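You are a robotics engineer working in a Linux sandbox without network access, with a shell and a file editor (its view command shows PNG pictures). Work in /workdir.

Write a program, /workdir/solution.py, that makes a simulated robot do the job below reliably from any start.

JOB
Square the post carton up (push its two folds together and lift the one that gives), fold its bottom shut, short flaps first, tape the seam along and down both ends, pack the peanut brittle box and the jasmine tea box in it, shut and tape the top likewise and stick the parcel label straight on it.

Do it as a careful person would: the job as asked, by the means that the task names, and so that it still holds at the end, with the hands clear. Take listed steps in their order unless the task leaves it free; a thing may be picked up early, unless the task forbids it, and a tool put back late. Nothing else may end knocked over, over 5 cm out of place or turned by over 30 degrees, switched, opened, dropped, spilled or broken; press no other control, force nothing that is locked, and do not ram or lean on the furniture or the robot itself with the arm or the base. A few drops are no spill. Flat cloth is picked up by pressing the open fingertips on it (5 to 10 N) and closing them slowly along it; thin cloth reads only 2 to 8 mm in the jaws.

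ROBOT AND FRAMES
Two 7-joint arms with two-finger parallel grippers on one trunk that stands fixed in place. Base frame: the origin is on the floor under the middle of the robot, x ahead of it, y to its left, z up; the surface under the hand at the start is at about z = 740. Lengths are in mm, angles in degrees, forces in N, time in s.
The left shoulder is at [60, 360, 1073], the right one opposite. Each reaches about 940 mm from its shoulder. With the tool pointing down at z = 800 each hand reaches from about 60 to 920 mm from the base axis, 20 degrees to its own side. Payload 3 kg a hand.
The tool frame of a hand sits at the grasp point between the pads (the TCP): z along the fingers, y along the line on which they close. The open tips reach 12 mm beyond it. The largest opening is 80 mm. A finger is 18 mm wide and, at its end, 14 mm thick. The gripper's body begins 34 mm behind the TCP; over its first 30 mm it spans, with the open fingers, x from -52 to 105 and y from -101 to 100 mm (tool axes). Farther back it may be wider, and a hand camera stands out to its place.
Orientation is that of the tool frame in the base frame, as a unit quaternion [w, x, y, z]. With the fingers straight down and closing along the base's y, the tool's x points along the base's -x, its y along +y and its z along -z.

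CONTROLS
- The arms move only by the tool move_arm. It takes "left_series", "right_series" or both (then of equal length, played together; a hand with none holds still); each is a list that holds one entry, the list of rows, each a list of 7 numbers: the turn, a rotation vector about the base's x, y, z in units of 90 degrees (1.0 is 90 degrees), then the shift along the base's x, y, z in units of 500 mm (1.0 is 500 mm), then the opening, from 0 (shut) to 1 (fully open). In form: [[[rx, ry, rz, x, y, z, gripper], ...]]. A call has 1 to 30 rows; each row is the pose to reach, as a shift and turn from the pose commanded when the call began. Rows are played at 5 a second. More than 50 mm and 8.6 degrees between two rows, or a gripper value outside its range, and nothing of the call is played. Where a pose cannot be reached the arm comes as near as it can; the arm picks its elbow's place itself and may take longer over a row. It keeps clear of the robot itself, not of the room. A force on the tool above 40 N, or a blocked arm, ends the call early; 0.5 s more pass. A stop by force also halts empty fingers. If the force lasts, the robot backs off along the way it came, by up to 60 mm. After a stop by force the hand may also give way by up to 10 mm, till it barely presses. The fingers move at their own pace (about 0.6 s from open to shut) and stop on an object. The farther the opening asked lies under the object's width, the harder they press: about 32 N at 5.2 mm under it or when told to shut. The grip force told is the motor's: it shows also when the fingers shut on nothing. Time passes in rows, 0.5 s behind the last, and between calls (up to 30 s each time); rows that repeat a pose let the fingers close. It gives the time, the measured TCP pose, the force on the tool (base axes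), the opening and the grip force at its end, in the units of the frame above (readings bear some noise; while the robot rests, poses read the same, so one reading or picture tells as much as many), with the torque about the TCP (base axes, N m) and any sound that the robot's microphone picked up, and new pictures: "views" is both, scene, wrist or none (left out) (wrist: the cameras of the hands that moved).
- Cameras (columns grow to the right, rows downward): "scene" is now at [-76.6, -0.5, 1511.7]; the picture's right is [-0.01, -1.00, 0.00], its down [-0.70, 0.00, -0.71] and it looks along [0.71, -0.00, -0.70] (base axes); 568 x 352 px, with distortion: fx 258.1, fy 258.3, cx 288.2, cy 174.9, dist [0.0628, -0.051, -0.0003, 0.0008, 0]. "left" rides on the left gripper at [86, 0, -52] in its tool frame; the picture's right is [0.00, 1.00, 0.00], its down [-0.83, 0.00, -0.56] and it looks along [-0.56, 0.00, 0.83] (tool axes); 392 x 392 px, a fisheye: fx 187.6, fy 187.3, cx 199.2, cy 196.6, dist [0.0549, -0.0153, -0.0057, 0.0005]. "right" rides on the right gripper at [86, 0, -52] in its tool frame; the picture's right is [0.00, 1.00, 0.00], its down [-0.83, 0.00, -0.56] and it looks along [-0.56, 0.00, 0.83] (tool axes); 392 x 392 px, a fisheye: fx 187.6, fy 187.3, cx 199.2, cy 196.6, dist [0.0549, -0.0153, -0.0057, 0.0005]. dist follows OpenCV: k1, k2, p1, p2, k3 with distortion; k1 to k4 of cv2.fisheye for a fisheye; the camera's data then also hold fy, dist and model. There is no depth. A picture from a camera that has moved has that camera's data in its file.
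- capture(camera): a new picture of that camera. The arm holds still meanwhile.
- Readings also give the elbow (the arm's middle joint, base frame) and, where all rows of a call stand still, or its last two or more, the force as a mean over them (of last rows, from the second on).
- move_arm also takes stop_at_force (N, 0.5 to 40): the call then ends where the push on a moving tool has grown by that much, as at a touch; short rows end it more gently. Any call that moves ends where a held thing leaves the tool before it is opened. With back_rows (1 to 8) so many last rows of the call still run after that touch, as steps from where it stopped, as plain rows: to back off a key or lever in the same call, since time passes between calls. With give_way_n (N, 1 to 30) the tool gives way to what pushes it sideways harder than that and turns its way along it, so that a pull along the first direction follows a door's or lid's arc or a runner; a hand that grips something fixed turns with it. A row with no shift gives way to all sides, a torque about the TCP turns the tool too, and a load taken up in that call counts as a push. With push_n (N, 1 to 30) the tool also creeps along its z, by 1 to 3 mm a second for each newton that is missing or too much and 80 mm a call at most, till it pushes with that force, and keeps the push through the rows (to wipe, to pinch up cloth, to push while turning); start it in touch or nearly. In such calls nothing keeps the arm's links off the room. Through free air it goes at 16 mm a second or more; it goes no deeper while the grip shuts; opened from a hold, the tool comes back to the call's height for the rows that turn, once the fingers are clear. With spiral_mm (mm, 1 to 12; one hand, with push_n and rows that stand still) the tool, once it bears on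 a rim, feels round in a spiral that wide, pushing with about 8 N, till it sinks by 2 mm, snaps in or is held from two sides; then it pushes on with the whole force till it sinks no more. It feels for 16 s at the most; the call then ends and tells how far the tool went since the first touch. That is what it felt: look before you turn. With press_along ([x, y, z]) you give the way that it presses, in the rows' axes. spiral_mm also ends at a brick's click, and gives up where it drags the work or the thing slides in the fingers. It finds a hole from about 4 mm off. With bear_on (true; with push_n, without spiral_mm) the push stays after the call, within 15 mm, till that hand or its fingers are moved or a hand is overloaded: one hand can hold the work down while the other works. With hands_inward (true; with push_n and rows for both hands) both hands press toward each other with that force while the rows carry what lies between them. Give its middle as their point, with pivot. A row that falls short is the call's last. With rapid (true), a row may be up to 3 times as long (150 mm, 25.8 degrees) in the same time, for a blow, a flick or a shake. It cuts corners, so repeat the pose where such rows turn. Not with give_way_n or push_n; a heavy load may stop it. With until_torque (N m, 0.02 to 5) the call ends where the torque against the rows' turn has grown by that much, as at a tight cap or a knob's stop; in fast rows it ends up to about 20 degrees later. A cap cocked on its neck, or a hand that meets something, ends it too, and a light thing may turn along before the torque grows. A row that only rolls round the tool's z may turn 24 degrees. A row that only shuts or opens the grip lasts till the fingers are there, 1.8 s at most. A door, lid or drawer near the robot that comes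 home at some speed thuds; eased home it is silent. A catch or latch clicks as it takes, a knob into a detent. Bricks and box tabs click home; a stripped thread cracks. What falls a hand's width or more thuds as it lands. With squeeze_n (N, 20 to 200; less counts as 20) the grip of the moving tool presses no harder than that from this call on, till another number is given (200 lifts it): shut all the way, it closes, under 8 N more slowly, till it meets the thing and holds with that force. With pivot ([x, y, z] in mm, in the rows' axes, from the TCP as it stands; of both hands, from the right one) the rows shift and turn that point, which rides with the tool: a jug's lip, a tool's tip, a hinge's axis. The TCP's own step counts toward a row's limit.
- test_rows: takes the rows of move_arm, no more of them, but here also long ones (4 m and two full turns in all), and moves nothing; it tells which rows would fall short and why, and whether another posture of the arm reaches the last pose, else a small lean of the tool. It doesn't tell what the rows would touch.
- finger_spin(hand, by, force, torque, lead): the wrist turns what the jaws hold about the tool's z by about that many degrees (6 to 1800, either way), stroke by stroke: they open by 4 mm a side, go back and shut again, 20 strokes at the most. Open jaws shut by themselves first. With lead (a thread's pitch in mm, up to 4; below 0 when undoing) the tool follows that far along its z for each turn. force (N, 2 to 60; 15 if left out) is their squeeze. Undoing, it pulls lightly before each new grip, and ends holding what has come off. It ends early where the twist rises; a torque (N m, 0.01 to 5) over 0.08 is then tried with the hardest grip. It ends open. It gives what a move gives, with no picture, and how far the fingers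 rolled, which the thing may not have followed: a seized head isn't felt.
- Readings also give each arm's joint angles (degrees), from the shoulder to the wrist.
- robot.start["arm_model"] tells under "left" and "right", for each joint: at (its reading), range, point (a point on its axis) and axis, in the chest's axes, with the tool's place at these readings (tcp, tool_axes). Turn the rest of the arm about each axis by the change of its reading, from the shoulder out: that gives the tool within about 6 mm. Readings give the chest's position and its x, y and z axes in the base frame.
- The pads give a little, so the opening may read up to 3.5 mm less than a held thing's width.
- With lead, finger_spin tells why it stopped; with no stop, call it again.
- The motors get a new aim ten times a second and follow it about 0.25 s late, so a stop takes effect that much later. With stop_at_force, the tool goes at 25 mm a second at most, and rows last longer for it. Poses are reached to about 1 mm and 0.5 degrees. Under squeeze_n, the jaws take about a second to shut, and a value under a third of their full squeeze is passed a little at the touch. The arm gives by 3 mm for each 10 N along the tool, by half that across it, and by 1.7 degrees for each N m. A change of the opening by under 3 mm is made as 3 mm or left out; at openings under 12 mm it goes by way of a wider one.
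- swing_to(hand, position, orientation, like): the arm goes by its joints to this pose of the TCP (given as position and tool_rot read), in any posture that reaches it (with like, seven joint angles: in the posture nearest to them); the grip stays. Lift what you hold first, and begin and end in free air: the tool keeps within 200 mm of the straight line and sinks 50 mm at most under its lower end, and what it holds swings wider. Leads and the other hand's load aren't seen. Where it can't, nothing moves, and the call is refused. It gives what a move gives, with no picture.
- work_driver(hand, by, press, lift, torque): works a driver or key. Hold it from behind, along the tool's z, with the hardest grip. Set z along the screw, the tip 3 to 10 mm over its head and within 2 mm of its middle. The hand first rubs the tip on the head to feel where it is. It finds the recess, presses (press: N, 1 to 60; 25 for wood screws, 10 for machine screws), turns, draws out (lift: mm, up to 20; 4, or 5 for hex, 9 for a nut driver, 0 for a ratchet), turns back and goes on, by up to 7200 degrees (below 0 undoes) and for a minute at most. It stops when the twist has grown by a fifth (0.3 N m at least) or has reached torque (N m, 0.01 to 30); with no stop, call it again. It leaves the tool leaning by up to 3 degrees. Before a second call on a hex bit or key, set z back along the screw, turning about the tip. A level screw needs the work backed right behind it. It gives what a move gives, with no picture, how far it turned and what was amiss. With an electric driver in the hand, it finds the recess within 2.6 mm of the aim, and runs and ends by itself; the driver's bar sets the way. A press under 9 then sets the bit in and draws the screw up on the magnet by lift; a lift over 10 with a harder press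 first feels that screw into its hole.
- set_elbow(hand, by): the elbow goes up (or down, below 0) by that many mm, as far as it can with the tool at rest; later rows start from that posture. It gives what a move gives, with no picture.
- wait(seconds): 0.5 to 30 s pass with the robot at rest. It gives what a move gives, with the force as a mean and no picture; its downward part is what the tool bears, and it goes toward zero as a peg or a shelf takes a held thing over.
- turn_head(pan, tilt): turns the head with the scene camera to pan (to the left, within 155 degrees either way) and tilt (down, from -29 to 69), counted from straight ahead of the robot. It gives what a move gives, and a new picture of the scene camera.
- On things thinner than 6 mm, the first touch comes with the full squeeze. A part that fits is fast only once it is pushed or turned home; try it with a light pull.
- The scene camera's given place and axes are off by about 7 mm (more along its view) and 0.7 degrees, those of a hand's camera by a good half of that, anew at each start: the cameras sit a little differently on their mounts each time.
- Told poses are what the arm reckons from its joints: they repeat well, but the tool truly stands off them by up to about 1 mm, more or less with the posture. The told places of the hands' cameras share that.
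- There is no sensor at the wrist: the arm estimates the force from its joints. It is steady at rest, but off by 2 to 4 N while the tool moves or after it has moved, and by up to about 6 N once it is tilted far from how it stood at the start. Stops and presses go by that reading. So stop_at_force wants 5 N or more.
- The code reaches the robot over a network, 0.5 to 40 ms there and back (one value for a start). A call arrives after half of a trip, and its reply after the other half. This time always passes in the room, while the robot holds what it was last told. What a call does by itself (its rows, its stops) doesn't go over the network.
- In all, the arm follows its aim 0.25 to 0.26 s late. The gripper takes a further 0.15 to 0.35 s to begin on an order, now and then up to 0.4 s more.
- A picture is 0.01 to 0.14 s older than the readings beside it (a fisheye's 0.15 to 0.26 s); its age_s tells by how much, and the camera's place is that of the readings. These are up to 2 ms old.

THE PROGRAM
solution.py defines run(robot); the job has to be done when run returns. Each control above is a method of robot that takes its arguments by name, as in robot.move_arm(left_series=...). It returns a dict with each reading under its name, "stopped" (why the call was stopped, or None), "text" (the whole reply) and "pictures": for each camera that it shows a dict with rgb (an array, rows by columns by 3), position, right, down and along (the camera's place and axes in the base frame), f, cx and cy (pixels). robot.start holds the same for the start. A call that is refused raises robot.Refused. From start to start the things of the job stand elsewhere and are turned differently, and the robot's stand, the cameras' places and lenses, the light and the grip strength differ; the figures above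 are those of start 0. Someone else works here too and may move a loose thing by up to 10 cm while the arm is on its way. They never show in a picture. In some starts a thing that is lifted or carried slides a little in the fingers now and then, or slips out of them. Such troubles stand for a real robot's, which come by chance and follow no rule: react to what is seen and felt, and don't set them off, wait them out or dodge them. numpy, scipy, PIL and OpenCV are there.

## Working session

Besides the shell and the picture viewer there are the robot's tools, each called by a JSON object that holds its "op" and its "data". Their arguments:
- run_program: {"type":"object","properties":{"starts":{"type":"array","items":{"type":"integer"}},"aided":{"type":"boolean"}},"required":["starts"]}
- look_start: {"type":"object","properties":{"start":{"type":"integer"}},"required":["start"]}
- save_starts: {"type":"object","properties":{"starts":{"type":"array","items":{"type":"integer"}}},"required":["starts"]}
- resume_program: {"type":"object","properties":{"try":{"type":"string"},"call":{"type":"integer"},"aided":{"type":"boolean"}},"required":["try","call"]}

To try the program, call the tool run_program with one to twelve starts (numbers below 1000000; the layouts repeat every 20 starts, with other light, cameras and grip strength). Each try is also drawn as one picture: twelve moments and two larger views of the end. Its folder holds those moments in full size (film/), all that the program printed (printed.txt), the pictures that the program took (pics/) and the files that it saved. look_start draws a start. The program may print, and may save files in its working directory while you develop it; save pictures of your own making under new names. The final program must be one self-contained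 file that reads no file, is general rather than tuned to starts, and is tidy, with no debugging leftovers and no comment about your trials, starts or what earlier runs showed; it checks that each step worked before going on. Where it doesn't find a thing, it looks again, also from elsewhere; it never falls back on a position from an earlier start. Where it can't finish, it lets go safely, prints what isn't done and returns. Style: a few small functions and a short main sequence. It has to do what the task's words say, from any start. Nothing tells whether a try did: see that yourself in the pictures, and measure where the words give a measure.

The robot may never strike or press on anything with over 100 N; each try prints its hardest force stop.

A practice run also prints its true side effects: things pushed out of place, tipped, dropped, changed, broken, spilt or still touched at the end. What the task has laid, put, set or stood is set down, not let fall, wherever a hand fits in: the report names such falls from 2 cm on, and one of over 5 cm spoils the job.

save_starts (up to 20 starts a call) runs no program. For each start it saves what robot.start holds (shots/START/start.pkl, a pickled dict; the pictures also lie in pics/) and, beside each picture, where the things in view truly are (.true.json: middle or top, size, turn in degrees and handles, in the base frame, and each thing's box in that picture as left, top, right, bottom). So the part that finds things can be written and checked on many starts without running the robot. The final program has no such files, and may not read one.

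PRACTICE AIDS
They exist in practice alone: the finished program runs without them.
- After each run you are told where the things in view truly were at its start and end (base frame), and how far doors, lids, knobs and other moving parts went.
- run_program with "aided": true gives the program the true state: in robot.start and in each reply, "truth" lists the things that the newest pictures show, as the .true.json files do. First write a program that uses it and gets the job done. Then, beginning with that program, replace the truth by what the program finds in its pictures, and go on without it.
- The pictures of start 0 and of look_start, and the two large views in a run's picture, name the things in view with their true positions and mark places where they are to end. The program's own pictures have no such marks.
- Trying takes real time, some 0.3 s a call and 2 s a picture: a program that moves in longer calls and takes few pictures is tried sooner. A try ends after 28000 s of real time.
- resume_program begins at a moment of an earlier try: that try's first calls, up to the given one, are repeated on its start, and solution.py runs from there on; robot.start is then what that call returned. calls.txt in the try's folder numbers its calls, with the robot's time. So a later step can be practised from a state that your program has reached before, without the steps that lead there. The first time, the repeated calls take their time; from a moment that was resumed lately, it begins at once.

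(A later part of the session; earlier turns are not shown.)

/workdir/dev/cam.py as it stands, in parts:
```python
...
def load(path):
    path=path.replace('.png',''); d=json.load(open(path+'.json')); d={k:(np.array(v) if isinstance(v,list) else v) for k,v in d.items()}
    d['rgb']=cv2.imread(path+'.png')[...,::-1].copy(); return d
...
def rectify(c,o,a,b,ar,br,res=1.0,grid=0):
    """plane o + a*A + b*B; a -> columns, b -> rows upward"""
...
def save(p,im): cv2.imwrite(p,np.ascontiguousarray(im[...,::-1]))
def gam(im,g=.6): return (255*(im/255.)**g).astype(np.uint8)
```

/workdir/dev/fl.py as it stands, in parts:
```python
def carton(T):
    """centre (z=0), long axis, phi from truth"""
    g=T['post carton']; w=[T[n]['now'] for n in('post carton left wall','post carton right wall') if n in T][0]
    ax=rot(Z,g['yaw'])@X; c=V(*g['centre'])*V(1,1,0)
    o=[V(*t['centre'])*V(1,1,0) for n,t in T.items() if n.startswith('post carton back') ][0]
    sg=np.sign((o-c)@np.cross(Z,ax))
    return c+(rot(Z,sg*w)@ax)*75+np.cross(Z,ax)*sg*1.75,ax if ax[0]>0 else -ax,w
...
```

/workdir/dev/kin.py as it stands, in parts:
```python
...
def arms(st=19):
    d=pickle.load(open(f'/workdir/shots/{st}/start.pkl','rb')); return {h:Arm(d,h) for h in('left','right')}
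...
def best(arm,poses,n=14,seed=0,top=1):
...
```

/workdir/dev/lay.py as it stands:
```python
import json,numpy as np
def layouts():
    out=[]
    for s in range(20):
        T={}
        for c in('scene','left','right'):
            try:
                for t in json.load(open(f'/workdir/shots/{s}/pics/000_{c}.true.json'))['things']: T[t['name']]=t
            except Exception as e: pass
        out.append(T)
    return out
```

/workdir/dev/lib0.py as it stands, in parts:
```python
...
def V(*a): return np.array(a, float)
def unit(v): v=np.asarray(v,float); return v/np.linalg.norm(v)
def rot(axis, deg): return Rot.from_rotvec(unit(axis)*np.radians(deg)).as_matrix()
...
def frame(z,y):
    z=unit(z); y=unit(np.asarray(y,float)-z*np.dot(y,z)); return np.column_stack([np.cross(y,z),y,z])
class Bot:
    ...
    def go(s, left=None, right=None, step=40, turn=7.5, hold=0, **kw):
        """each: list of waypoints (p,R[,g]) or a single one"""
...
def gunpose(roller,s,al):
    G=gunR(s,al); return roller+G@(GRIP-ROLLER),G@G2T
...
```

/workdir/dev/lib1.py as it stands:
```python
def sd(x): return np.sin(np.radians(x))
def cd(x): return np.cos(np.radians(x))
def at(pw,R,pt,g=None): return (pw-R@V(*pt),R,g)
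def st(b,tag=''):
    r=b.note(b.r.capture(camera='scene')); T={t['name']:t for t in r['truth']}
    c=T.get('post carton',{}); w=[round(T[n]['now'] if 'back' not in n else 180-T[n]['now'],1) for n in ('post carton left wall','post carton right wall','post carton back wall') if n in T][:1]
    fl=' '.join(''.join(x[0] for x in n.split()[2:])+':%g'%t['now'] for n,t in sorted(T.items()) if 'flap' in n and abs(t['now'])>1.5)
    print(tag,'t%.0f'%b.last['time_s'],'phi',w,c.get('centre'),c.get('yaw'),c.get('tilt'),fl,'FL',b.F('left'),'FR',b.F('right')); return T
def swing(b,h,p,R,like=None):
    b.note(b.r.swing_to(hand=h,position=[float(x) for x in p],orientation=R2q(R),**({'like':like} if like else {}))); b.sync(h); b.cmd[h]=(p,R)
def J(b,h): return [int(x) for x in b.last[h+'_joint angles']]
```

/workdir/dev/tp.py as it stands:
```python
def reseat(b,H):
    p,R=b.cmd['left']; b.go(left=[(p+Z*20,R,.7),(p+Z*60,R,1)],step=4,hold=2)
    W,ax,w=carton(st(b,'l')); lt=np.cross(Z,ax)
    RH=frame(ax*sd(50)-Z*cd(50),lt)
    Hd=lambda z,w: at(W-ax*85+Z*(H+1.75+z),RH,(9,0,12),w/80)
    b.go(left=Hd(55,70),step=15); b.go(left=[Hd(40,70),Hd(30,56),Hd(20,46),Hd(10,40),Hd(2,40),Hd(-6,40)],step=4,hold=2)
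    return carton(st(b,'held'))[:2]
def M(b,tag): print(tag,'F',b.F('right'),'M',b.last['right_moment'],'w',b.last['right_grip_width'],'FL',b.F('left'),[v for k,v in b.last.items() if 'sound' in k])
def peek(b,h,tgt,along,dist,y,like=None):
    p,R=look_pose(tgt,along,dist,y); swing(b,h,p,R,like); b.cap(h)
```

View /tmp/m.png

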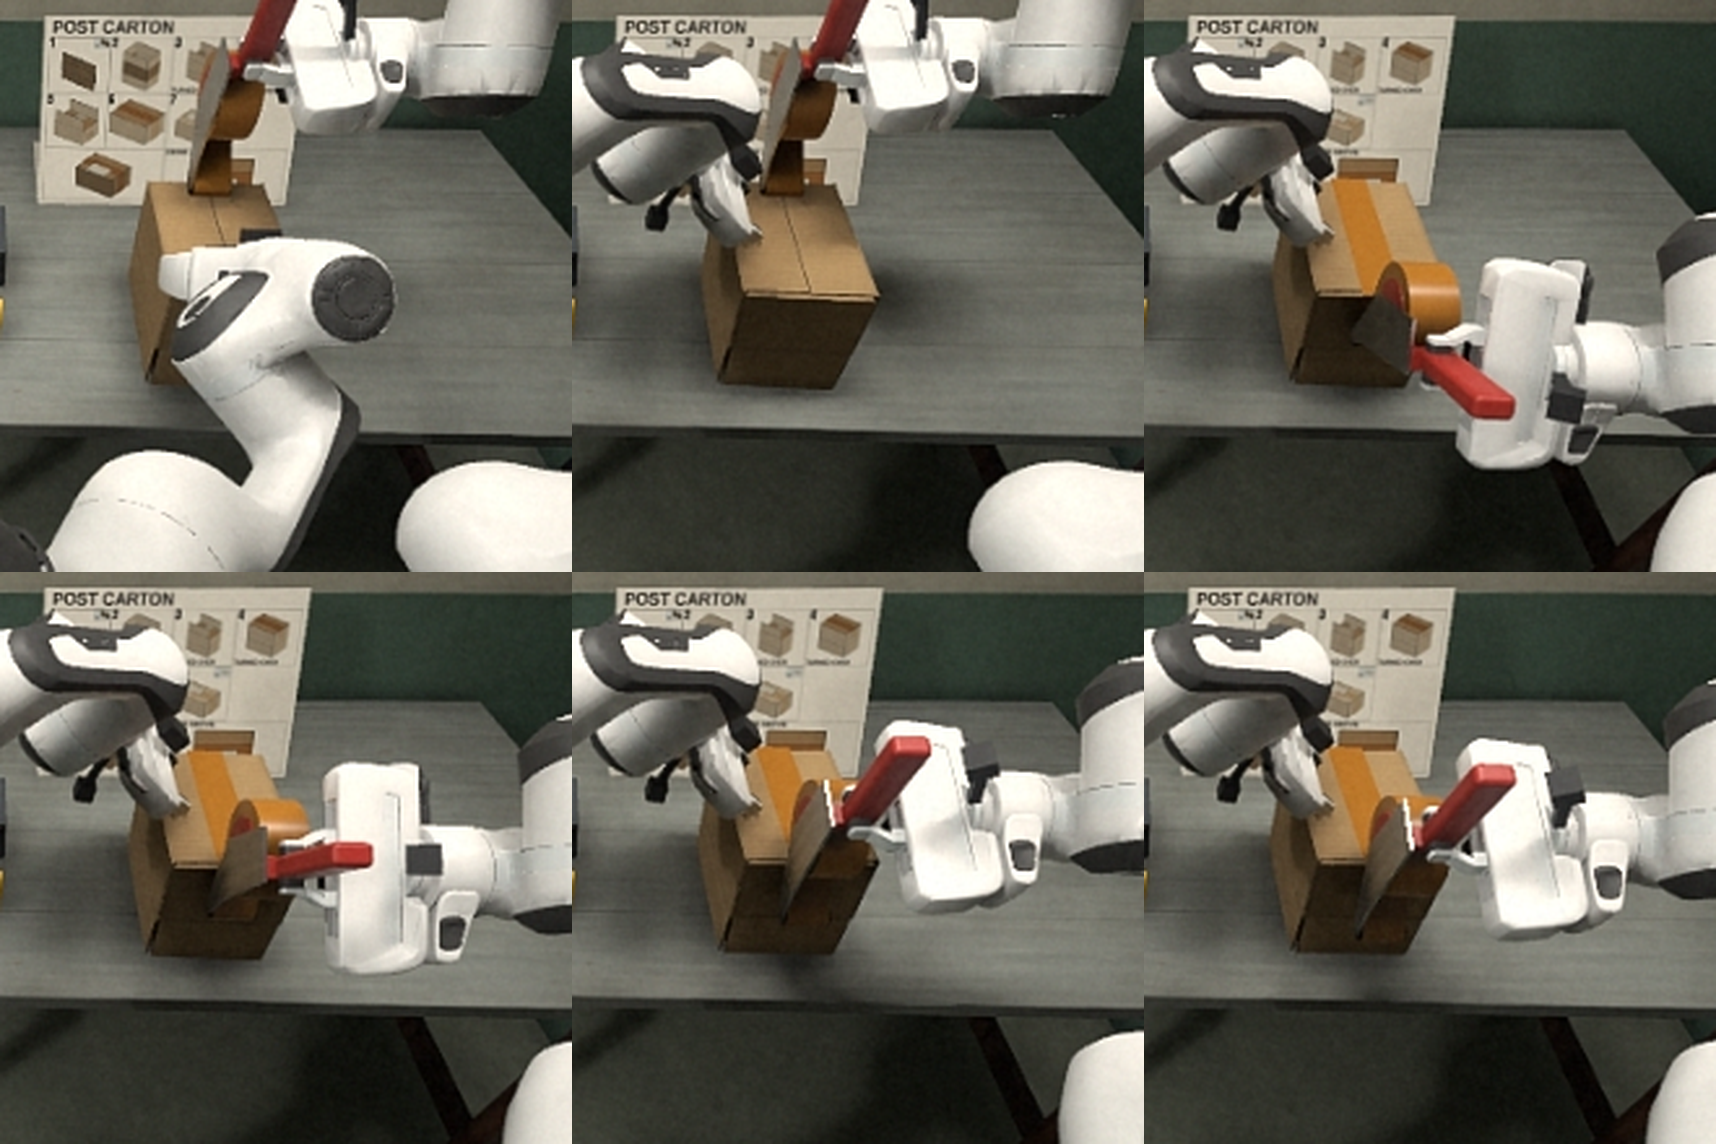

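```bash
cd /workdir/dev; cat > t5.py <<'E'
def run(robot):
    b=Bot(robot); H=917
    p,R=b.cmd['right']; b.go(right=(p-X*40,R),step=3,hold=2); M(b,'away'); st(b)
    b.go(right=(p-X*40-Y*120,R),step=5,hold=2); M(b,'away'); T=st(b)
    b.go(right=(p-Y*300+Z*100,R),step=15,hold=2); M(b,'away'); T=st(b)
    W,ax,w=carton(T); lt=np.cross(Z,ax)
    p,R=b.cmd['left']; b.go(left=(p+Z*100+Y*60,R))
    peek(b,'left',W-ax*113+Z*880,unit(ax-lt*.5-Z*.3),170,Z)
    b.go(left=(b.cmd['left'][0]+Z*200+Y*100,None))
    peek(b,'left',W+ax*113+Z*880,unit(-ax*.55-lt-Z*.5),190,-ax)
E
cat lib0.py lib1.py fl.py tp.py t5.py > ../solution.py; tail -1 ../runs/035_start19/calls.txt
```

```text
180 311.2 s capture
```

{"op": "resume_program", "data": {"try": "035_start19", "call": 179, "aided": true}}

```text
start 19: the program crashed; ended at 328 s after 11 calls; force stops 2, the hardest at 53 N; side effects: pc gun is still touched; picture: runs/036_start19/film.png
truly, at the start (base frame, mm): post carton middle [642.0, -225.0, 742.0], turned -90.0 degrees; peanut brittle box middle [614.0, 32.0, 758.0], turned -96.0 degrees; post carton inside top [597.0, -225.0, 818.0], turned -90.0 degrees; jasmine tea box middle [525.0, 179.0, 760.0], turned 162.0 degrees; parcel label middle [717.0, 30.0, 815.0], turned -90.0 degrees; post carton back bottom flap middle [553.0, -375.0, 751.0], turned to 0.0 degrees (shut 90.0, open 0.0); label feeder middle [743.0, 30.0, 777.0], turned -90.0 degrees; post carton front bottom flap middle [553.0, -225.0, 742.0], turned to 0.0 degrees (shut 90.0, open 0.0); post carton left bottom flap middle [557.0, -190.0, 748.0], turned to 0.0 degrees (shut 90.0, open 0.0); post carton back wall middle [642.0, -375.0, 751.0], turned to 178.0 degrees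 (shut 90.0, open 0.0); post carton left wall middle [642.0, -190.0, 748.0], turned to 2.0 degrees (shut 90.0, open 0.0); post carton back top flap middle [731.0, -375.0, 751.0], turned to 0.0 degrees (shut 90.0, open 0.0); post carton front top flap middle [731.0, -225.0, 742.0], turned to 0.0 degrees (shut 90.0, open 0.0); post carton left top flap middle [727.0, -190.0, 748.0], turned to 0.0 degrees (shut 90.0, open 0.0); red tape gun middle [651.0, -636.0, 769.0], turned 10.0 degrees
truly, at the end (base frame, mm): peanut brittle box middle [614.0, 32.0, 758.0], turned -96.0 degrees; post carton inside top [666.0, -294.0, 911.0], turned 8.0 degrees; jasmine tea box middle [525.0, 179.0, 760.0], turned 162.0 degrees; parcel label middle [717.0, 30.0, 815.0], turned -90.0 degrees; red tape gun middle [437.0, -603.0, 1125.0], turned 2.0 degrees; post carton back bottom flap middle [663.0, -255.0, 917.0], turned to 90.1 degrees (shut 90.0, open 0.0); post carton left bottom flap middle [594.0, -304.0, 913.0], turned to 89.8 degrees (shut 90.0, open 0.0); post carton back wall middle [657.0, -217.0, 866.0], turned to 90.8 degrees (shut 90.0, open 0.0); post carton front bottom flap middle [672.0, -332.0, 917.0], turned to 90.0 degrees (shut 90.0, open 0.0); post carton left wall middle [556.0, -309.0, 866.0], turned to 89.2 degrees (shut 90.0, open 0.0); post carton back top flap middle [657.0, -216.0, 778.0], turned to -1.4 degrees (shut 90.0, open 0.0); post carton left top flap middle [556.0, -309.0, 782.0], turned to -0.0 degrees (shut 90.0, open 0.0); label feeder middle [743.0, 30.0, 777.0], turned -90.0 degrees
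truly, parts that move: post carton back bottom flap turns from 90 (shut) to 0 (open) degrees: 0 at the start, 0 to 90.3 on the way, 90.1 at the end; post carton front bottom flap turns from 90 (shut) to 0 (open) degrees: 0 at the start, 0 to 90.3 on the way, 90 at the end; post carton left bottom flap turns from 90 (shut) to 0 (open) degrees: 0 at the start, 0 to 91.1 on the way, 89.8 at the end; post carton back wall turns from 90 (shut) to 0 (open) degrees: 178 at the start, 90.7 to 178 on the way, 90.8 at the end; post carton left wall turns from 90 (shut) to 0 (open) degrees: 2 at the start, 2 to 89.3 on the way, 89.2 at the end; post carton back top flap turns from 90 (shut) to 0 (open) degrees: 0 at the start, -1.4 to 1.8 on the way, -1.4 at the end; post carton front top flap turns from 90 (shut) to 0 (open) degrees: 0 at the start, -1.4 to 1.5 on the way, 1.5 at the end; post carton left top flap turns from 90 (shut) to 0 (open) degrees: 0 at the start, 0 to 0 on the way, -0 at the end
away F [ 1.2 -0.1 -5.1] M [0.08, 0.28, 0.38] w 22.2 FL [ 1.1 -1.8  1.6] []
 t314 phi [89.2] [699.0, -353.0, 866.0] 11.0 90 bbf:90.2 fbf:90.1 lbf:89.8 FL [ 1.1 -1.8  1.6] FR [ 1.2 -0.1 -5.1]
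away F [ 1.5 -3.2 -6.8] M [0.2, 0.48, 0.42] w 22.2 FL [ 0.9 -1.7  1.5] []
 t319 phi [89.2] [699.0, -353.0, 866.0] 11.0 90 bbf:90.1 fbf:90 lbf:89.8 FL [ 0.9 -1.7  1.5] FR [ 1.5 -3.2 -6.8]
away F [ 1.8 -0.7 -6.6] M [0.15, 0.46, 0.53] w 22.2 FL [ 0.8 -1.5  1.2] []
 t323 phi [89.2] [699.0, -353.0, 866.0] 11.0 90 bbf:90.1 fbf:90 lbf:89.8 FL [ 0.8 -1.5  1.2] FR [ 1.8 -0.7 -6.6]
Traceback (most recent call last):
  File "solution.py", line 155, in run
    peek(b,'left',W+ax*113+Z*880,unit(-ax*.55-lt-Z*.5),190,-ax)
    ~~~~^^^^^^^^^^^^^^^^^^^^^^^^^^^^^^^^^^^^^^^^^^^^^^^^^^^^^^^
  File "solution.py", line 145, in peek
    p,R=look_pose(tgt,along,dist,y); swing(b,h,p,R,like); b.cap(h)
                                     ~~~~~^^^^^^^^^^^^^^
  File "solution.py", line 103, in swing
    b.note(b.r.swing_to(hand=h,position=[float(x) for x in p],orientation=R2q(R),**({'like':like} if like else {}))); b.sync(h); b.cmd[h]=(p,R)
           ~~~~~~~~~~~~^^^^^^^^^^^^^^^^^^^^^^^^^^^^^^^^^^^^^^^^^^^^^^^^^^^^^^^^^^^^^^^^^^^^^^^^^^^^^^^^^^^^^^^^^^^^
Refused: it found no way there; nothing moved
```

```bash
cd /workdir; ls runs/036_start19/pics/*.png; python3 - <<'E'
import glob,cv2,numpy as np
a=cv2.imread(sorted(glob.glob('runs/036_start19/pics/*left.png'))[-1]); a=cv2.resize(a,None,fx=1.7,fy=1.7)
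S=[cv2.resize(cv2.imread(f)[60:256,300:500],(666,666)) for f in (sorted(glob.glob('runs/036_start19/pics/*scene.png'))[-1],)]
b=cv2.resize(cv2.imread('runs/035_start19/pics/'+sorted([f.split('/')[-1] for f in glob.glob('runs/035_start19/pics/*scene.png')])[-1])[130:230,340:440],(666,666),interpolation=cv2.INTER_CUBIC)
cv2.imwrite('/tmp/m.png',(255*(np.hstack([a]+S+[b])/255.)**.65).astype(np.uint8))
E
```

```text
runs/036_start19/pics/227_scene.png
runs/036_start19/pics/229_scene.png
runs/036_start19/pics/231_scene.png
runs/036_start19/pics/234_left.png
```

View /tmp/m.png

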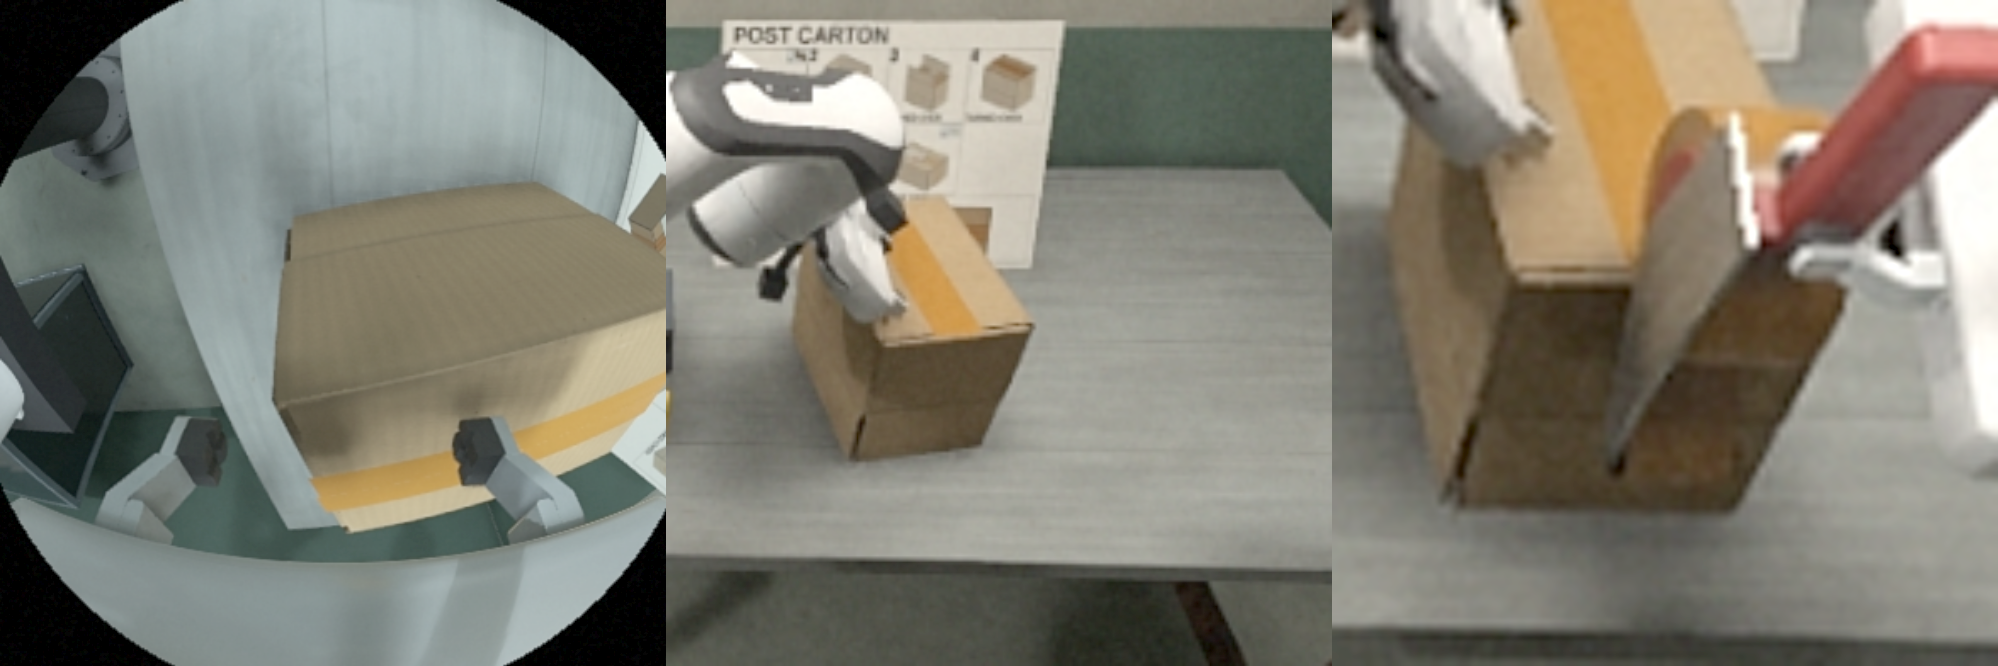

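```bash
cd /workdir/dev; cat > /tmp/f.py <<'E'
import sys; sys.path.insert(0,'/workdir/dev')
import numpy as np, cv2
from cam import *; from lay import *
L=layouts(); ims=[]
for s in range(20):
    c=load(f'/workdir/shots/{s}/pics/000_scene'); 
    im=gam(rectify(c,np.array([0,0,740.]),np.array([0,-1.,0]),np.array([1.,0,0]),(-450,900),(250,1150),3.6),.75).copy()
    P=lambda x,y:(int((-y+450)/3.6),int((1150-x)/3.6))
    for x in(400,600,800,1000): cv2.line(im,P(x,450),P(x,-900),(0,255,255),1)
    for y in(0,-200,-400): cv2.line(im,P(250,y),P(1150,y),(0,255,255) if y else (255,0,255),1)
    cv2.putText(im,str(s),(5,20),0,.7,(255,255,0),2); ims.append(im)
save('/tmp/m.png',np.vstack([np.hstack(ims[i:i+5]) for i in range(0,20,5)]))
for s,T in enumerate(L):
    o=[]
    g=T['post carton']; a=np.radians(g['yaw']+90); m=np.array(g['centre'][:2])-75*np.array([-np.sin(a),np.cos(a)]); o.append('flat %d %d %d'%(*m,g['yaw']+90))
    for n,k in(('peanut brittle box','pea'),('jasmine tea box','tea'),('label feeder','fee'),('red tape gun','gun'),('leaflet','lea')):
        if n in T: o.append('%s %d %d %d'%(k,*T[n]['centre'][:2],T[n]['yaw']+(90 if k in('fee','lea') else 0)))
    print(s,' | '.join(o))
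E
python3 /tmp/f.py
```

```text
0 flat 691 -166 -11 | pea 680 133 58 | tea 794 287 18 | gun 716 -524 5 | lea 951 -163 -12
1 flat 500 -375 -5 | pea 493 -20 -157 | tea 443 147 -24 | fee 664 8 17 | gun 641 -651 -6 | lea 825 -314 -19
2 flat 592 -300 0 | pea 471 -29 86 | tea 509 124 -20 | fee 693 30 0 | gun 601 -636 10 | lea 941 -300 0
3 flat 627 -223 12 | pea 528 64 -20 | tea 608 281 -131 | fee 703 91 -23
4 flat 553 -192 4 | pea 529 107 -19 | tea 497 265 174 | fee 682 139 -13 | gun 538 -517 21 | lea 906 -162 2
5 flat 646 -178 -8 | pea 559 74 162 | tea 543 230 -156 | fee 776 154 -22 | gun 703 -572 6 | lea 991 -170 0
6 flat 668 -324 12 | pea 489 -53 -86 | tea 535 158 -99 | fee 665 21 1
7 flat 604 -181 16 | pea 597 151 -131 | tea 573 309 90 | fee 795 163 -28 | gun 705 -451 7
8 flat 554 -252 -12 | pea 481 61 -27 | tea 609 204 -36 | fee 768 23 1 | gun 729 -556 -2
9 flat 555 -182 -10 | pea 418 150 177 | tea 503 292 -157 | fee 610 133 -4 | gun 499 -435 -6 | lea 824 -150 -2
10 flat 563 -199 28 | pea 540 50 6 | tea 542 150 55 | fee 713 21 -4 | gun 613 -559 0Traceback (most recent call last):
  File "/tmp/f.py", line 15, in <module>
    g=T['post carton']; a=np.radians(g['yaw']+90); m=np.array(g['centre'][:2])-75*np.array([-np.sin(a),np.cos(a)]); o.append('flat %d %d %d'%(*m,g['yaw']+90))
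      ~^^^^^^^^^^^^^^^
KeyError: 'post carton'
```

View /tmp/m.png

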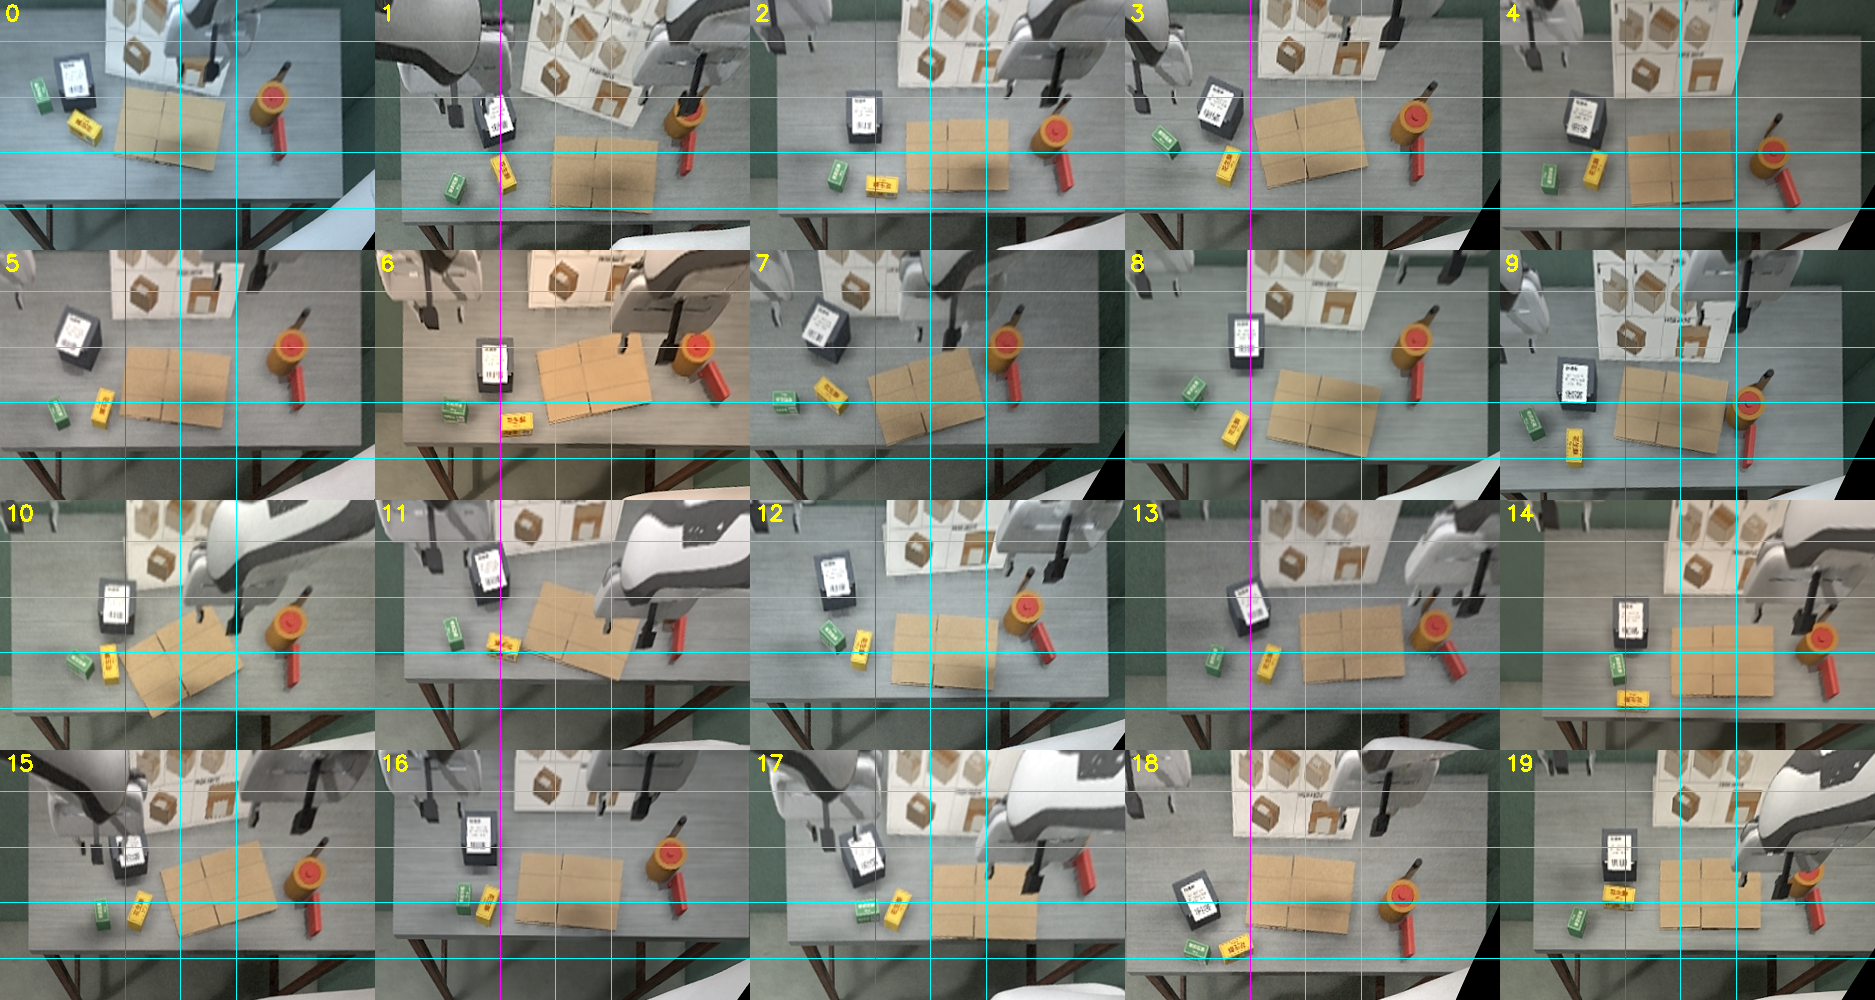

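```bash
cd /workdir/dev; cat > k3.py <<'E'
exec(open('lib0.py').read()); exec(open('lib1.py').read())
from kin import *
import sys
A=arms(19)
def cases(W,yaw,H):
    ax=rot(Z,yaw)@X; lt=np.cross(Z,ax); G=lambda x,z,al: gunpose(W+ax*x+Z*(H+z),-ax,al)
    side=lambda s,p,r=0: frame(-Z*sd(p)-lt*s*cd(p),ax*s)@rot(Z,r)
    yield 'gun','right',[G(140,40,-92),G(140,-50,-92),G(121,0,-92),G(100,12,-100),G(-100,12,-130),G(-122,-55,-150),G(-130,-55,-115)],[-40,35,35,80,60,90,50]
    yield 'short','right',[(W+ax*u+Z*(H+z),rot(ax,20)@frame(-Z,ax)) for u,z in((158,150),(158,80),(0,10),(-158,80))],[10,30,0,90,0,70,-70]
    yield 'long','left',[(W-ax*139+lt*y+Z*(H+z),side(1,p)) for y,z,p in((130,100,0),(80,85,0),(30,65,0),(5,15,25))],[19,42,16,96,108,61,-144]
    yield 'hold1','left',[(W-ax*90+Z*(H+z),frame(ax*sd(50)-Z*cd(50),lt)) for z in(100,15)],[89,44,-39,85,-21,37,78]
    yield 'hold2','left',[(W+ax*10+lt*62+Z*(H+z),side(1,45)) for z in(60,15)],[43,44,0,81,59,35,-91]
    if H>900:
      for d in(1,-1):
        for h,s,q in(('left',1,[30,42,10,90,80,45,-110]),('right',-1,[-30,20,30,110,60,80,-120])):
            yield 'flip%d'%d,h,[(W+lt*s*90+Z*z,side(s,p,r*s*d)) for z,p,r in((880,25,0),(950,0,0),(950,0,90),(950,0,180),(800,40,180))],q
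    else:
        yield 'pack','left',[(W-lt*8+Z*z,rot(ax,-22)@frame(-Z,-ax)) for z in(990,775)],[40,40,0,80,0,70,-160]
        yield 'pack2','right',[(W+lt*8+Z*z,rot(ax,22)@frame(-Z,ax)) for z in(990,775)],[10,30,0,90,0,70,-70]
if __name__=='__main__':
  for W,yaw in((V(600,-260,0),0),(V(600,-260,0),-12),(V(525,-230,0),0),(V(600,-170,0),-5)):
    print(W[:2],yaw)
    for H in(917,841):
        for n,h,P,q in cases(W,yaw,H):
            if H<900 and n in('short',): continue
            r=best(A[h],P,n=6)
            if not r: print('  ',H,n,h,'NONE'); continue
            m,Q=r[0]; print('  ',H,n,h[0],int(m),'J4min',int(min(q[3] for q in Q)),*([[int(x) for x in Q[0]],[int(x) for x in Q[-1]]] if yaw==0 and W[0]==600 else []))
E
time python3 k3.py
```

```text
[ 600. -260.] 0
   917 gun r 9 J4min 79 [-14, 37, 6, 79, 82, 96, 61] [-23, -4, 4, 151, 74, 100, 6]
   917 short r 24 J4min 78 [44, 44, -63, 78, 58, 86, 70] [120, 46, -117, 149, 62, 76, 54]
   917 long l 39 J4min 102 [23, 16, 15, 128, 120, 65, -152] [35, 34, 21, 102, 107, 27, -138]
   917 hold1 l 37 J4min 91 [98, 44, -49, 91, -21, 33, 81] [101, 56, -54, 93, -9, 26, 79]
   917 hold2 l 57 J4min 86 [48, 37, -8, 86, 64, 40, -93] [46, 41, -6, 86, 67, 38, -97]
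   917 flip1 left NONE
   917 flip1 right NONE
   917 flip-1 l 45 J4min 87 [34, 43, 4, 93, 97, 44, -132] [25, 53, 20, 87, 70, 25, 61]
   917 flip-1 r 58 J4min 111 [4, 32, -23, 115, 70, 87, -149] [14, 38, -27, 115, 72, 73, 27]
   841 gun r 15 J4min 78 [2, 43, -17, 80, 94, 105, 55] [3, 8, -21, 149, 74, 99, -4]
   841 long l 39 J4min 98 [21, 26, 16, 125, 120, 68, -160] [35, 43, 20, 98, 113, 29, -148]
   841 hold1 l 32 J4min 90 [97, 51, -48, 92, -21, 28, 86] [100, 65, -53, 90, -4, 22, 81]
   841 hold2 l 49 J4min 83 [47, 44, -7, 85, 71, 38, -100] [46, 49, -5, 83, 73, 36, -104]
   841 pack l 5 J4min 49 [75, 68, -67, 54, 79, 75, 113] [69, 81, -50, 49, 78, 57, 109]
   841 pack2 r 47 J4min 120 [59, 9, -55, 124, 38, 54, 71] [45, 39, -38, 120, 72, 47, 44]
[ 600. -260.] -12
   917 gun r 0 J4min 91
   917 short r 23 J4min 84
   917 long l 53 J4min 105
   917 hold1 l 40 J4min 102
   917 hold2 l 52 J4min 76
   917 flip1 left NONE
   917 flip1 right NONE
   917 flip-1 l 42 J4min 78
   917 flip-1 r 47 J4min 124
   841 gun r 6 J4min 90
   841 long l 55 J4min 101
   841 hold1 l 36 J4min 100
   841 hold2 l 44 J4min 74
   841 pack l 14 J4min 43
   841 pack2 r 37 J4min 122
[ 525. -230.] 0
   917 gun right NONE
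   917 short r 13 J4min 99
   917 long l 30 J4min 116
   917 hold1 l 37 J4min 108
   917 hold2 l 67 J4min 104
   917 flip1 left NONE
   917 flip1 right NONE
   917 flip-1 l 47 J4min 104
   917 flip-1 r 42 J4min 127
   841 gun r 2 J4min 99
   841 long l 31 J4min 113
   841 hold1 l 31 J4min 106
   841 hold2 l 60 J4min 102
   841 pack l 16 J4min 80
   841 pack2 r 32 J4min 134
[ 600. -170.] -5
   917 gun r 3 J4min 87
   917 short r 27 J4min 77
   917 long l 38 J4min 118
   917 hold1 l 40 J4min 116
   917 hold2 l 64 J4min 97
   917 flip1 left NONE
   917 flip1 right NONE
   917 flip-1 l 52 J4min 97
   917 flip-1 r 49 J4min 122
   841 gun r 8 J4min 86
   841 long l 41 J4min 115
   841 hold1 l 35 J4min 114
   841 hold2 l 56 J4min 94
   841 pack l 23 J4min 75
   841 pack2 r 40 J4min 118
real	0m16.433s
user	0m16.113s
sys	0m0.123s
```

```bash
mkdir -p /workdir/src && cd /workdir/src && cat > a_base.py <<'E'
"""Squares up a post carton, shuts and tapes its bottom, packs it, shuts and tapes its top, and labels it.

Lengths are in mm and angles in degrees. A pose is (position, rotation matrix, opening in mm) of a hand.
"""
from collections import namedtuple

import cv2
import numpy as np
from scipy.optimize import least_squares
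from scipy.spatial import cKDTree
from scipy.spatial.transform import Rotation

HANDS = ("left", "right")
X, Y, Z = np.eye(3)
TABLE = 740.0
BOARD = 3.5                         # thickness of the card
LENGTH, WIDTH, DEPTH = 220.0, 150.0, 101.0
FLAP = 75.0
END, SIDE = 111.5, 76.75            # from the carton's middle to the hinges of its short and long flaps
SHORT_DROP = 4.0                    # the short flaps hinge that much nearer to the middle of the walls
TIP = 12.0                          # the fingertips reach that far beyond the TCP


class Failed(Exception):
    """A step did not work."""


# ---------------------------------------------------------------- geometry

def vec(*values):
    return np.array(values, float)


def unit(v):
    return np.asarray(v, float) / np.linalg.norm(v)


def sin(angle):
    return np.sin(np.radians(angle))


def cos(angle):
    return np.cos(np.radians(angle))


def turn(axis, angle):
    return Rotation.from_rotvec(unit(axis) * np.radians(angle)).as_matrix()


def heading(yaw):
    """The level directions along and to the left of a yaw."""
    return vec(cos(yaw), sin(yaw), 0), vec(-sin(yaw), cos(yaw), 0)


def tool(z, y):
    """The tool's rotation with the fingers along z, closing along y."""
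    z = unit(z)
    y = unit(y - z * np.dot(y, z))
    return np.column_stack([np.cross(y, z), y, z])


def put(spot, rotation, point, opening=None):
    """The pose that puts a spot of the hand (tool frame) at a point."""
    return point - rotation @ vec(*spot), rotation, opening


def shifted(pose, shift):
    return (pose[0] + shift, *pose[1:])


def opened(pose, opening):
    return pose[0], pose[1], opening


# ---------------------------------------------------------------- the arms

class Arms:
    """Plays waypoints on the robot and keeps track of what was commanded."""

    def __init__(self, robot):
        self.robot, self.state = robot, robot.start
        self.pose = {}
        for hand in HANDS:
            holding = self.state[hand + "_gripper_force"] > 5
            self.pose[hand] = (*self.measured(hand), 0.0 if holding else min(80.0, self.width(hand)))

    def measured(self, hand):
        w, x, y, z = self.state[hand + "_tool_rot"]
        return vec(*self.state[hand + "_position"]), Rotation.from_quat([x, y, z, w]).as_matrix()

    def width(self, hand):
        return self.state[hand + "_grip_width"]

    def force(self, hand):
        return vec(*self.state[hand + "_wrist_force"])

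    def rows(self, waypoints, step, swivel):
        """Even rows through the waypoints; the hands pass theirs together."""
        now = {hand: self.pose[hand] for hand in waypoints}
        rows = {hand: [] for hand in waypoints}
        for k in range(max(map(len, waypoints.values()))):
            legs = {}
            for hand, poses in waypoints.items():
                p, r, opening = poses[min(k, len(poses) - 1)]
                legs[hand] = p - now[hand][0], Rotation.from_matrix(r @ now[hand][1].T).as_rotvec(), opening
            count = max(max(np.linalg.norm(d) / step, np.degrees(np.linalg.norm(v)) / swivel) for d, v, _ in legs.values())
            for hand, (d, v, opening) in legs.items():
                p, r, before = now[hand]
                for t in np.linspace(0, 1, max(1, int(np.ceil(count))) + 1)[1:]:
                    now[hand] = p + d * t, Rotation.from_rotvec(v * t).as_matrix() @ r, before if opening is None else opening
                    rows[hand].append(now[hand])
        return rows

    def move(self, step=40.0, swivel=7.5, hold=0, left=None, right=None, **options):
        """Moves through a pose or a list of poses for each hand. Returns why it ended early, or None."""
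        waypoints = {hand: poses if isinstance(poses, list) else [poses]
                     for hand, poses in zip(HANDS, (left, right)) if poses is not None}
        rows = {hand: r + r[-1:] * hold for hand, r in self.rows(waypoints, step, swivel).items()}
        for first in range(0, len(next(iter(rows.values()))), 30):
            series = {}
            for hand in rows:
                p0, r0, _ = self.pose[hand]
                part = rows[hand][first:first + 30]
                series[hand + "_series"] = [[[*map(float, Rotation.from_matrix(r @ r0.T).as_rotvec() / (np.pi / 2)),
                                              *map(float, (p - p0) / 500), float(opening / 80)] for p, r, opening in part]]
                self.pose[hand] = part[-1]
            self.state = self.robot.move_arm(views="none", **series, **options)
            reason = self.state["stopped"] or next((v for k, v in self.state.items() if "out of reach" in k), None)
            if reason or "push_n" in options:
                for hand in HANDS if reason else rows:
                    self.pose[hand] = (*self.measured(hand), self.pose[hand][2])
            if reason:
                return reason
        return None

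    def go(self, **arguments):
        """A move that has to reach its end."""
        reason = self.move(**arguments)
        if reason:
            raise Failed(reason)

    def rise(self, hand, height, **arguments):
        """Straight up to that height, unless the hand is higher."""
        if self.pose[hand][0][2] < height - 1:
            self.go(**{hand: shifted(self.pose[hand], Z * (height - self.pose[hand][0][2]))}, **arguments)

    def touch(self, hand, pose, force=6):
        """Creeps toward the pose until the hand touches. Returns how far short of the pose that was."""
        reason = self.move(step=3, stop_at_force=force, **{hand: pose})
        if not reason or "force" not in reason:
            raise Failed(reason or "the %s hand touched nothing" % hand)
        return np.linalg.norm(self.pose[hand][0] - pose[0])

    def bear_down(self, hand, force):
        self.go(hold=8, push_n=force, press_along=[0, 0, -1], bear_on=True, **{hand: self.pose[hand]})

    def grip(self, hand, opening):
        self.go(hold=2, **{hand: opened(self.pose[hand], opening)})

    def swing(self, hand, pose, like):
        """Goes to the pose by the joints, in the posture nearest to the angles given."""
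        if pose[2] is not None and pose[2] != self.pose[hand][2]:
            self.grip(hand, pose[2])
        x, y, z, w = map(float, Rotation.from_matrix(pose[1]).as_quat())
        self.state = self.robot.swing_to(hand=hand, position=[*map(float, pose[0])], orientation=[w, x, y, z], like=like)
        self.pose[hand] = (*self.measured(hand), self.pose[hand][2])
        if self.state["stopped"]:
            raise Failed(self.state["stopped"])

    def picture(self, camera):
        return self.robot.capture(camera=camera)["pictures"][camera]


E
cd /workdir/dev; python3 - <<'E'
from lay import *
import pickle
for s,T in enumerate(layouts()):
    d=pickle.load(open(f'/workdir/shots/{s}/start.pkl','rb'))
    print(s,[T[n]['centre'][2] for n in('jasmine tea box','parcel label') if n in T],d['chest position'][2],[int(x) for x in d['left_position']],[int(x) for x in d['right_position']],end=' | ')
T=layouts()[19]
print(); [print(T[n]) for n in('post carton inside','parcel label','leaflet','peanut brittle box') if n in T]
E
```

```text
0 [760.0, 815.0] 1072.9 [517, 826, 1023] [613, -196, 976] | 1 [760.0, 815.0] 1072.9 [405, 62, 1061] [469, -393, 1016] | 2 [760.0, 815.0] 1072.9 [586, 179, 1042] [530, -377, 997] | 3 [760.0, 815.0] 1072.9 [515, 223, 982] [532, -243, 1079] | 4 [760.0, 815.0] 1073.1 [631, 203, 980] [607, -267, 1080] | 5 [760.0, 815.0] 1072.8 [574, 278, 1029] [600, -253, 1038] | 6 [760.0, 815.0] 1073.0 [560, 139, 1000] [468, -322, 1023] | 7 [760.0, 815.0] 1073.0 [473, 248, 1072] [504, -147, 1016] | 8 [760.0, 815.0] 1073.0 [654, 237, 991] [598, -361, 1053] | 9 [760.0, 815.0] 1073.0 [509, 246, 985] [519, -227, 1028] | 10 [760.0, 815.0] 1072.9 [576, 185, 1067] [464, -231, 990] | 11 [760.0, 815.0] 1073.0 [513, 117, 1057] [425, -307, 1000] | 12 [760.0, 815.0] 1073.0 [611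, 212, 1050] [532, -349, 1034] | 13 [760.0, 815.0] 1072.9 [667, 143, 1033] [426, -407, 1069] | 14 [760.0, 815.0] 1072.8 [606, 125, 1067] [432, -342, 1047] | 15 [760.0, 815.0] 1073.0 [520, 50, 992] [491, -323, 1070] | 16 [760.0, 815.0] 1072.9 [587, 146, 1016] [575, -274, 1031] | 17 [760.0, 815.0] 1072.9 [478, 74, 1024] [403, -320, 1013] | 18 [760.0, 815.0] 1073.0 [536, 223, 1042] [550, -260, 1002] | 19 [760.0, 815.0] 1073.0 [684, 142, 1025] [451, -335, 989] | 
{'name': 'post carton inside', 'top': [597.0, -225.0, 818.0], 'size': [208.0, 138.0], 'yaw': -90.0}
{'name': 'parcel label', 'centre': [717.0, 30.0, 815.0], 'size': [76.0, 114.0, 0.0], 'yaw': -90.0, 'tilt': 0, 'foot_top_z': [814.0, 816.0], 'box': [321, 242, 361, 274]}
{'name': 'peanut brittle box', 'centre': [614.0, 32.0, 758.0], 'size': [110.0, 52.0, 36.0], 'yaw': -96.0, 'tilt': 0, 'foot_top_z': [740.0, 776.0], 'box': [325, 200, 370, 231]}
```

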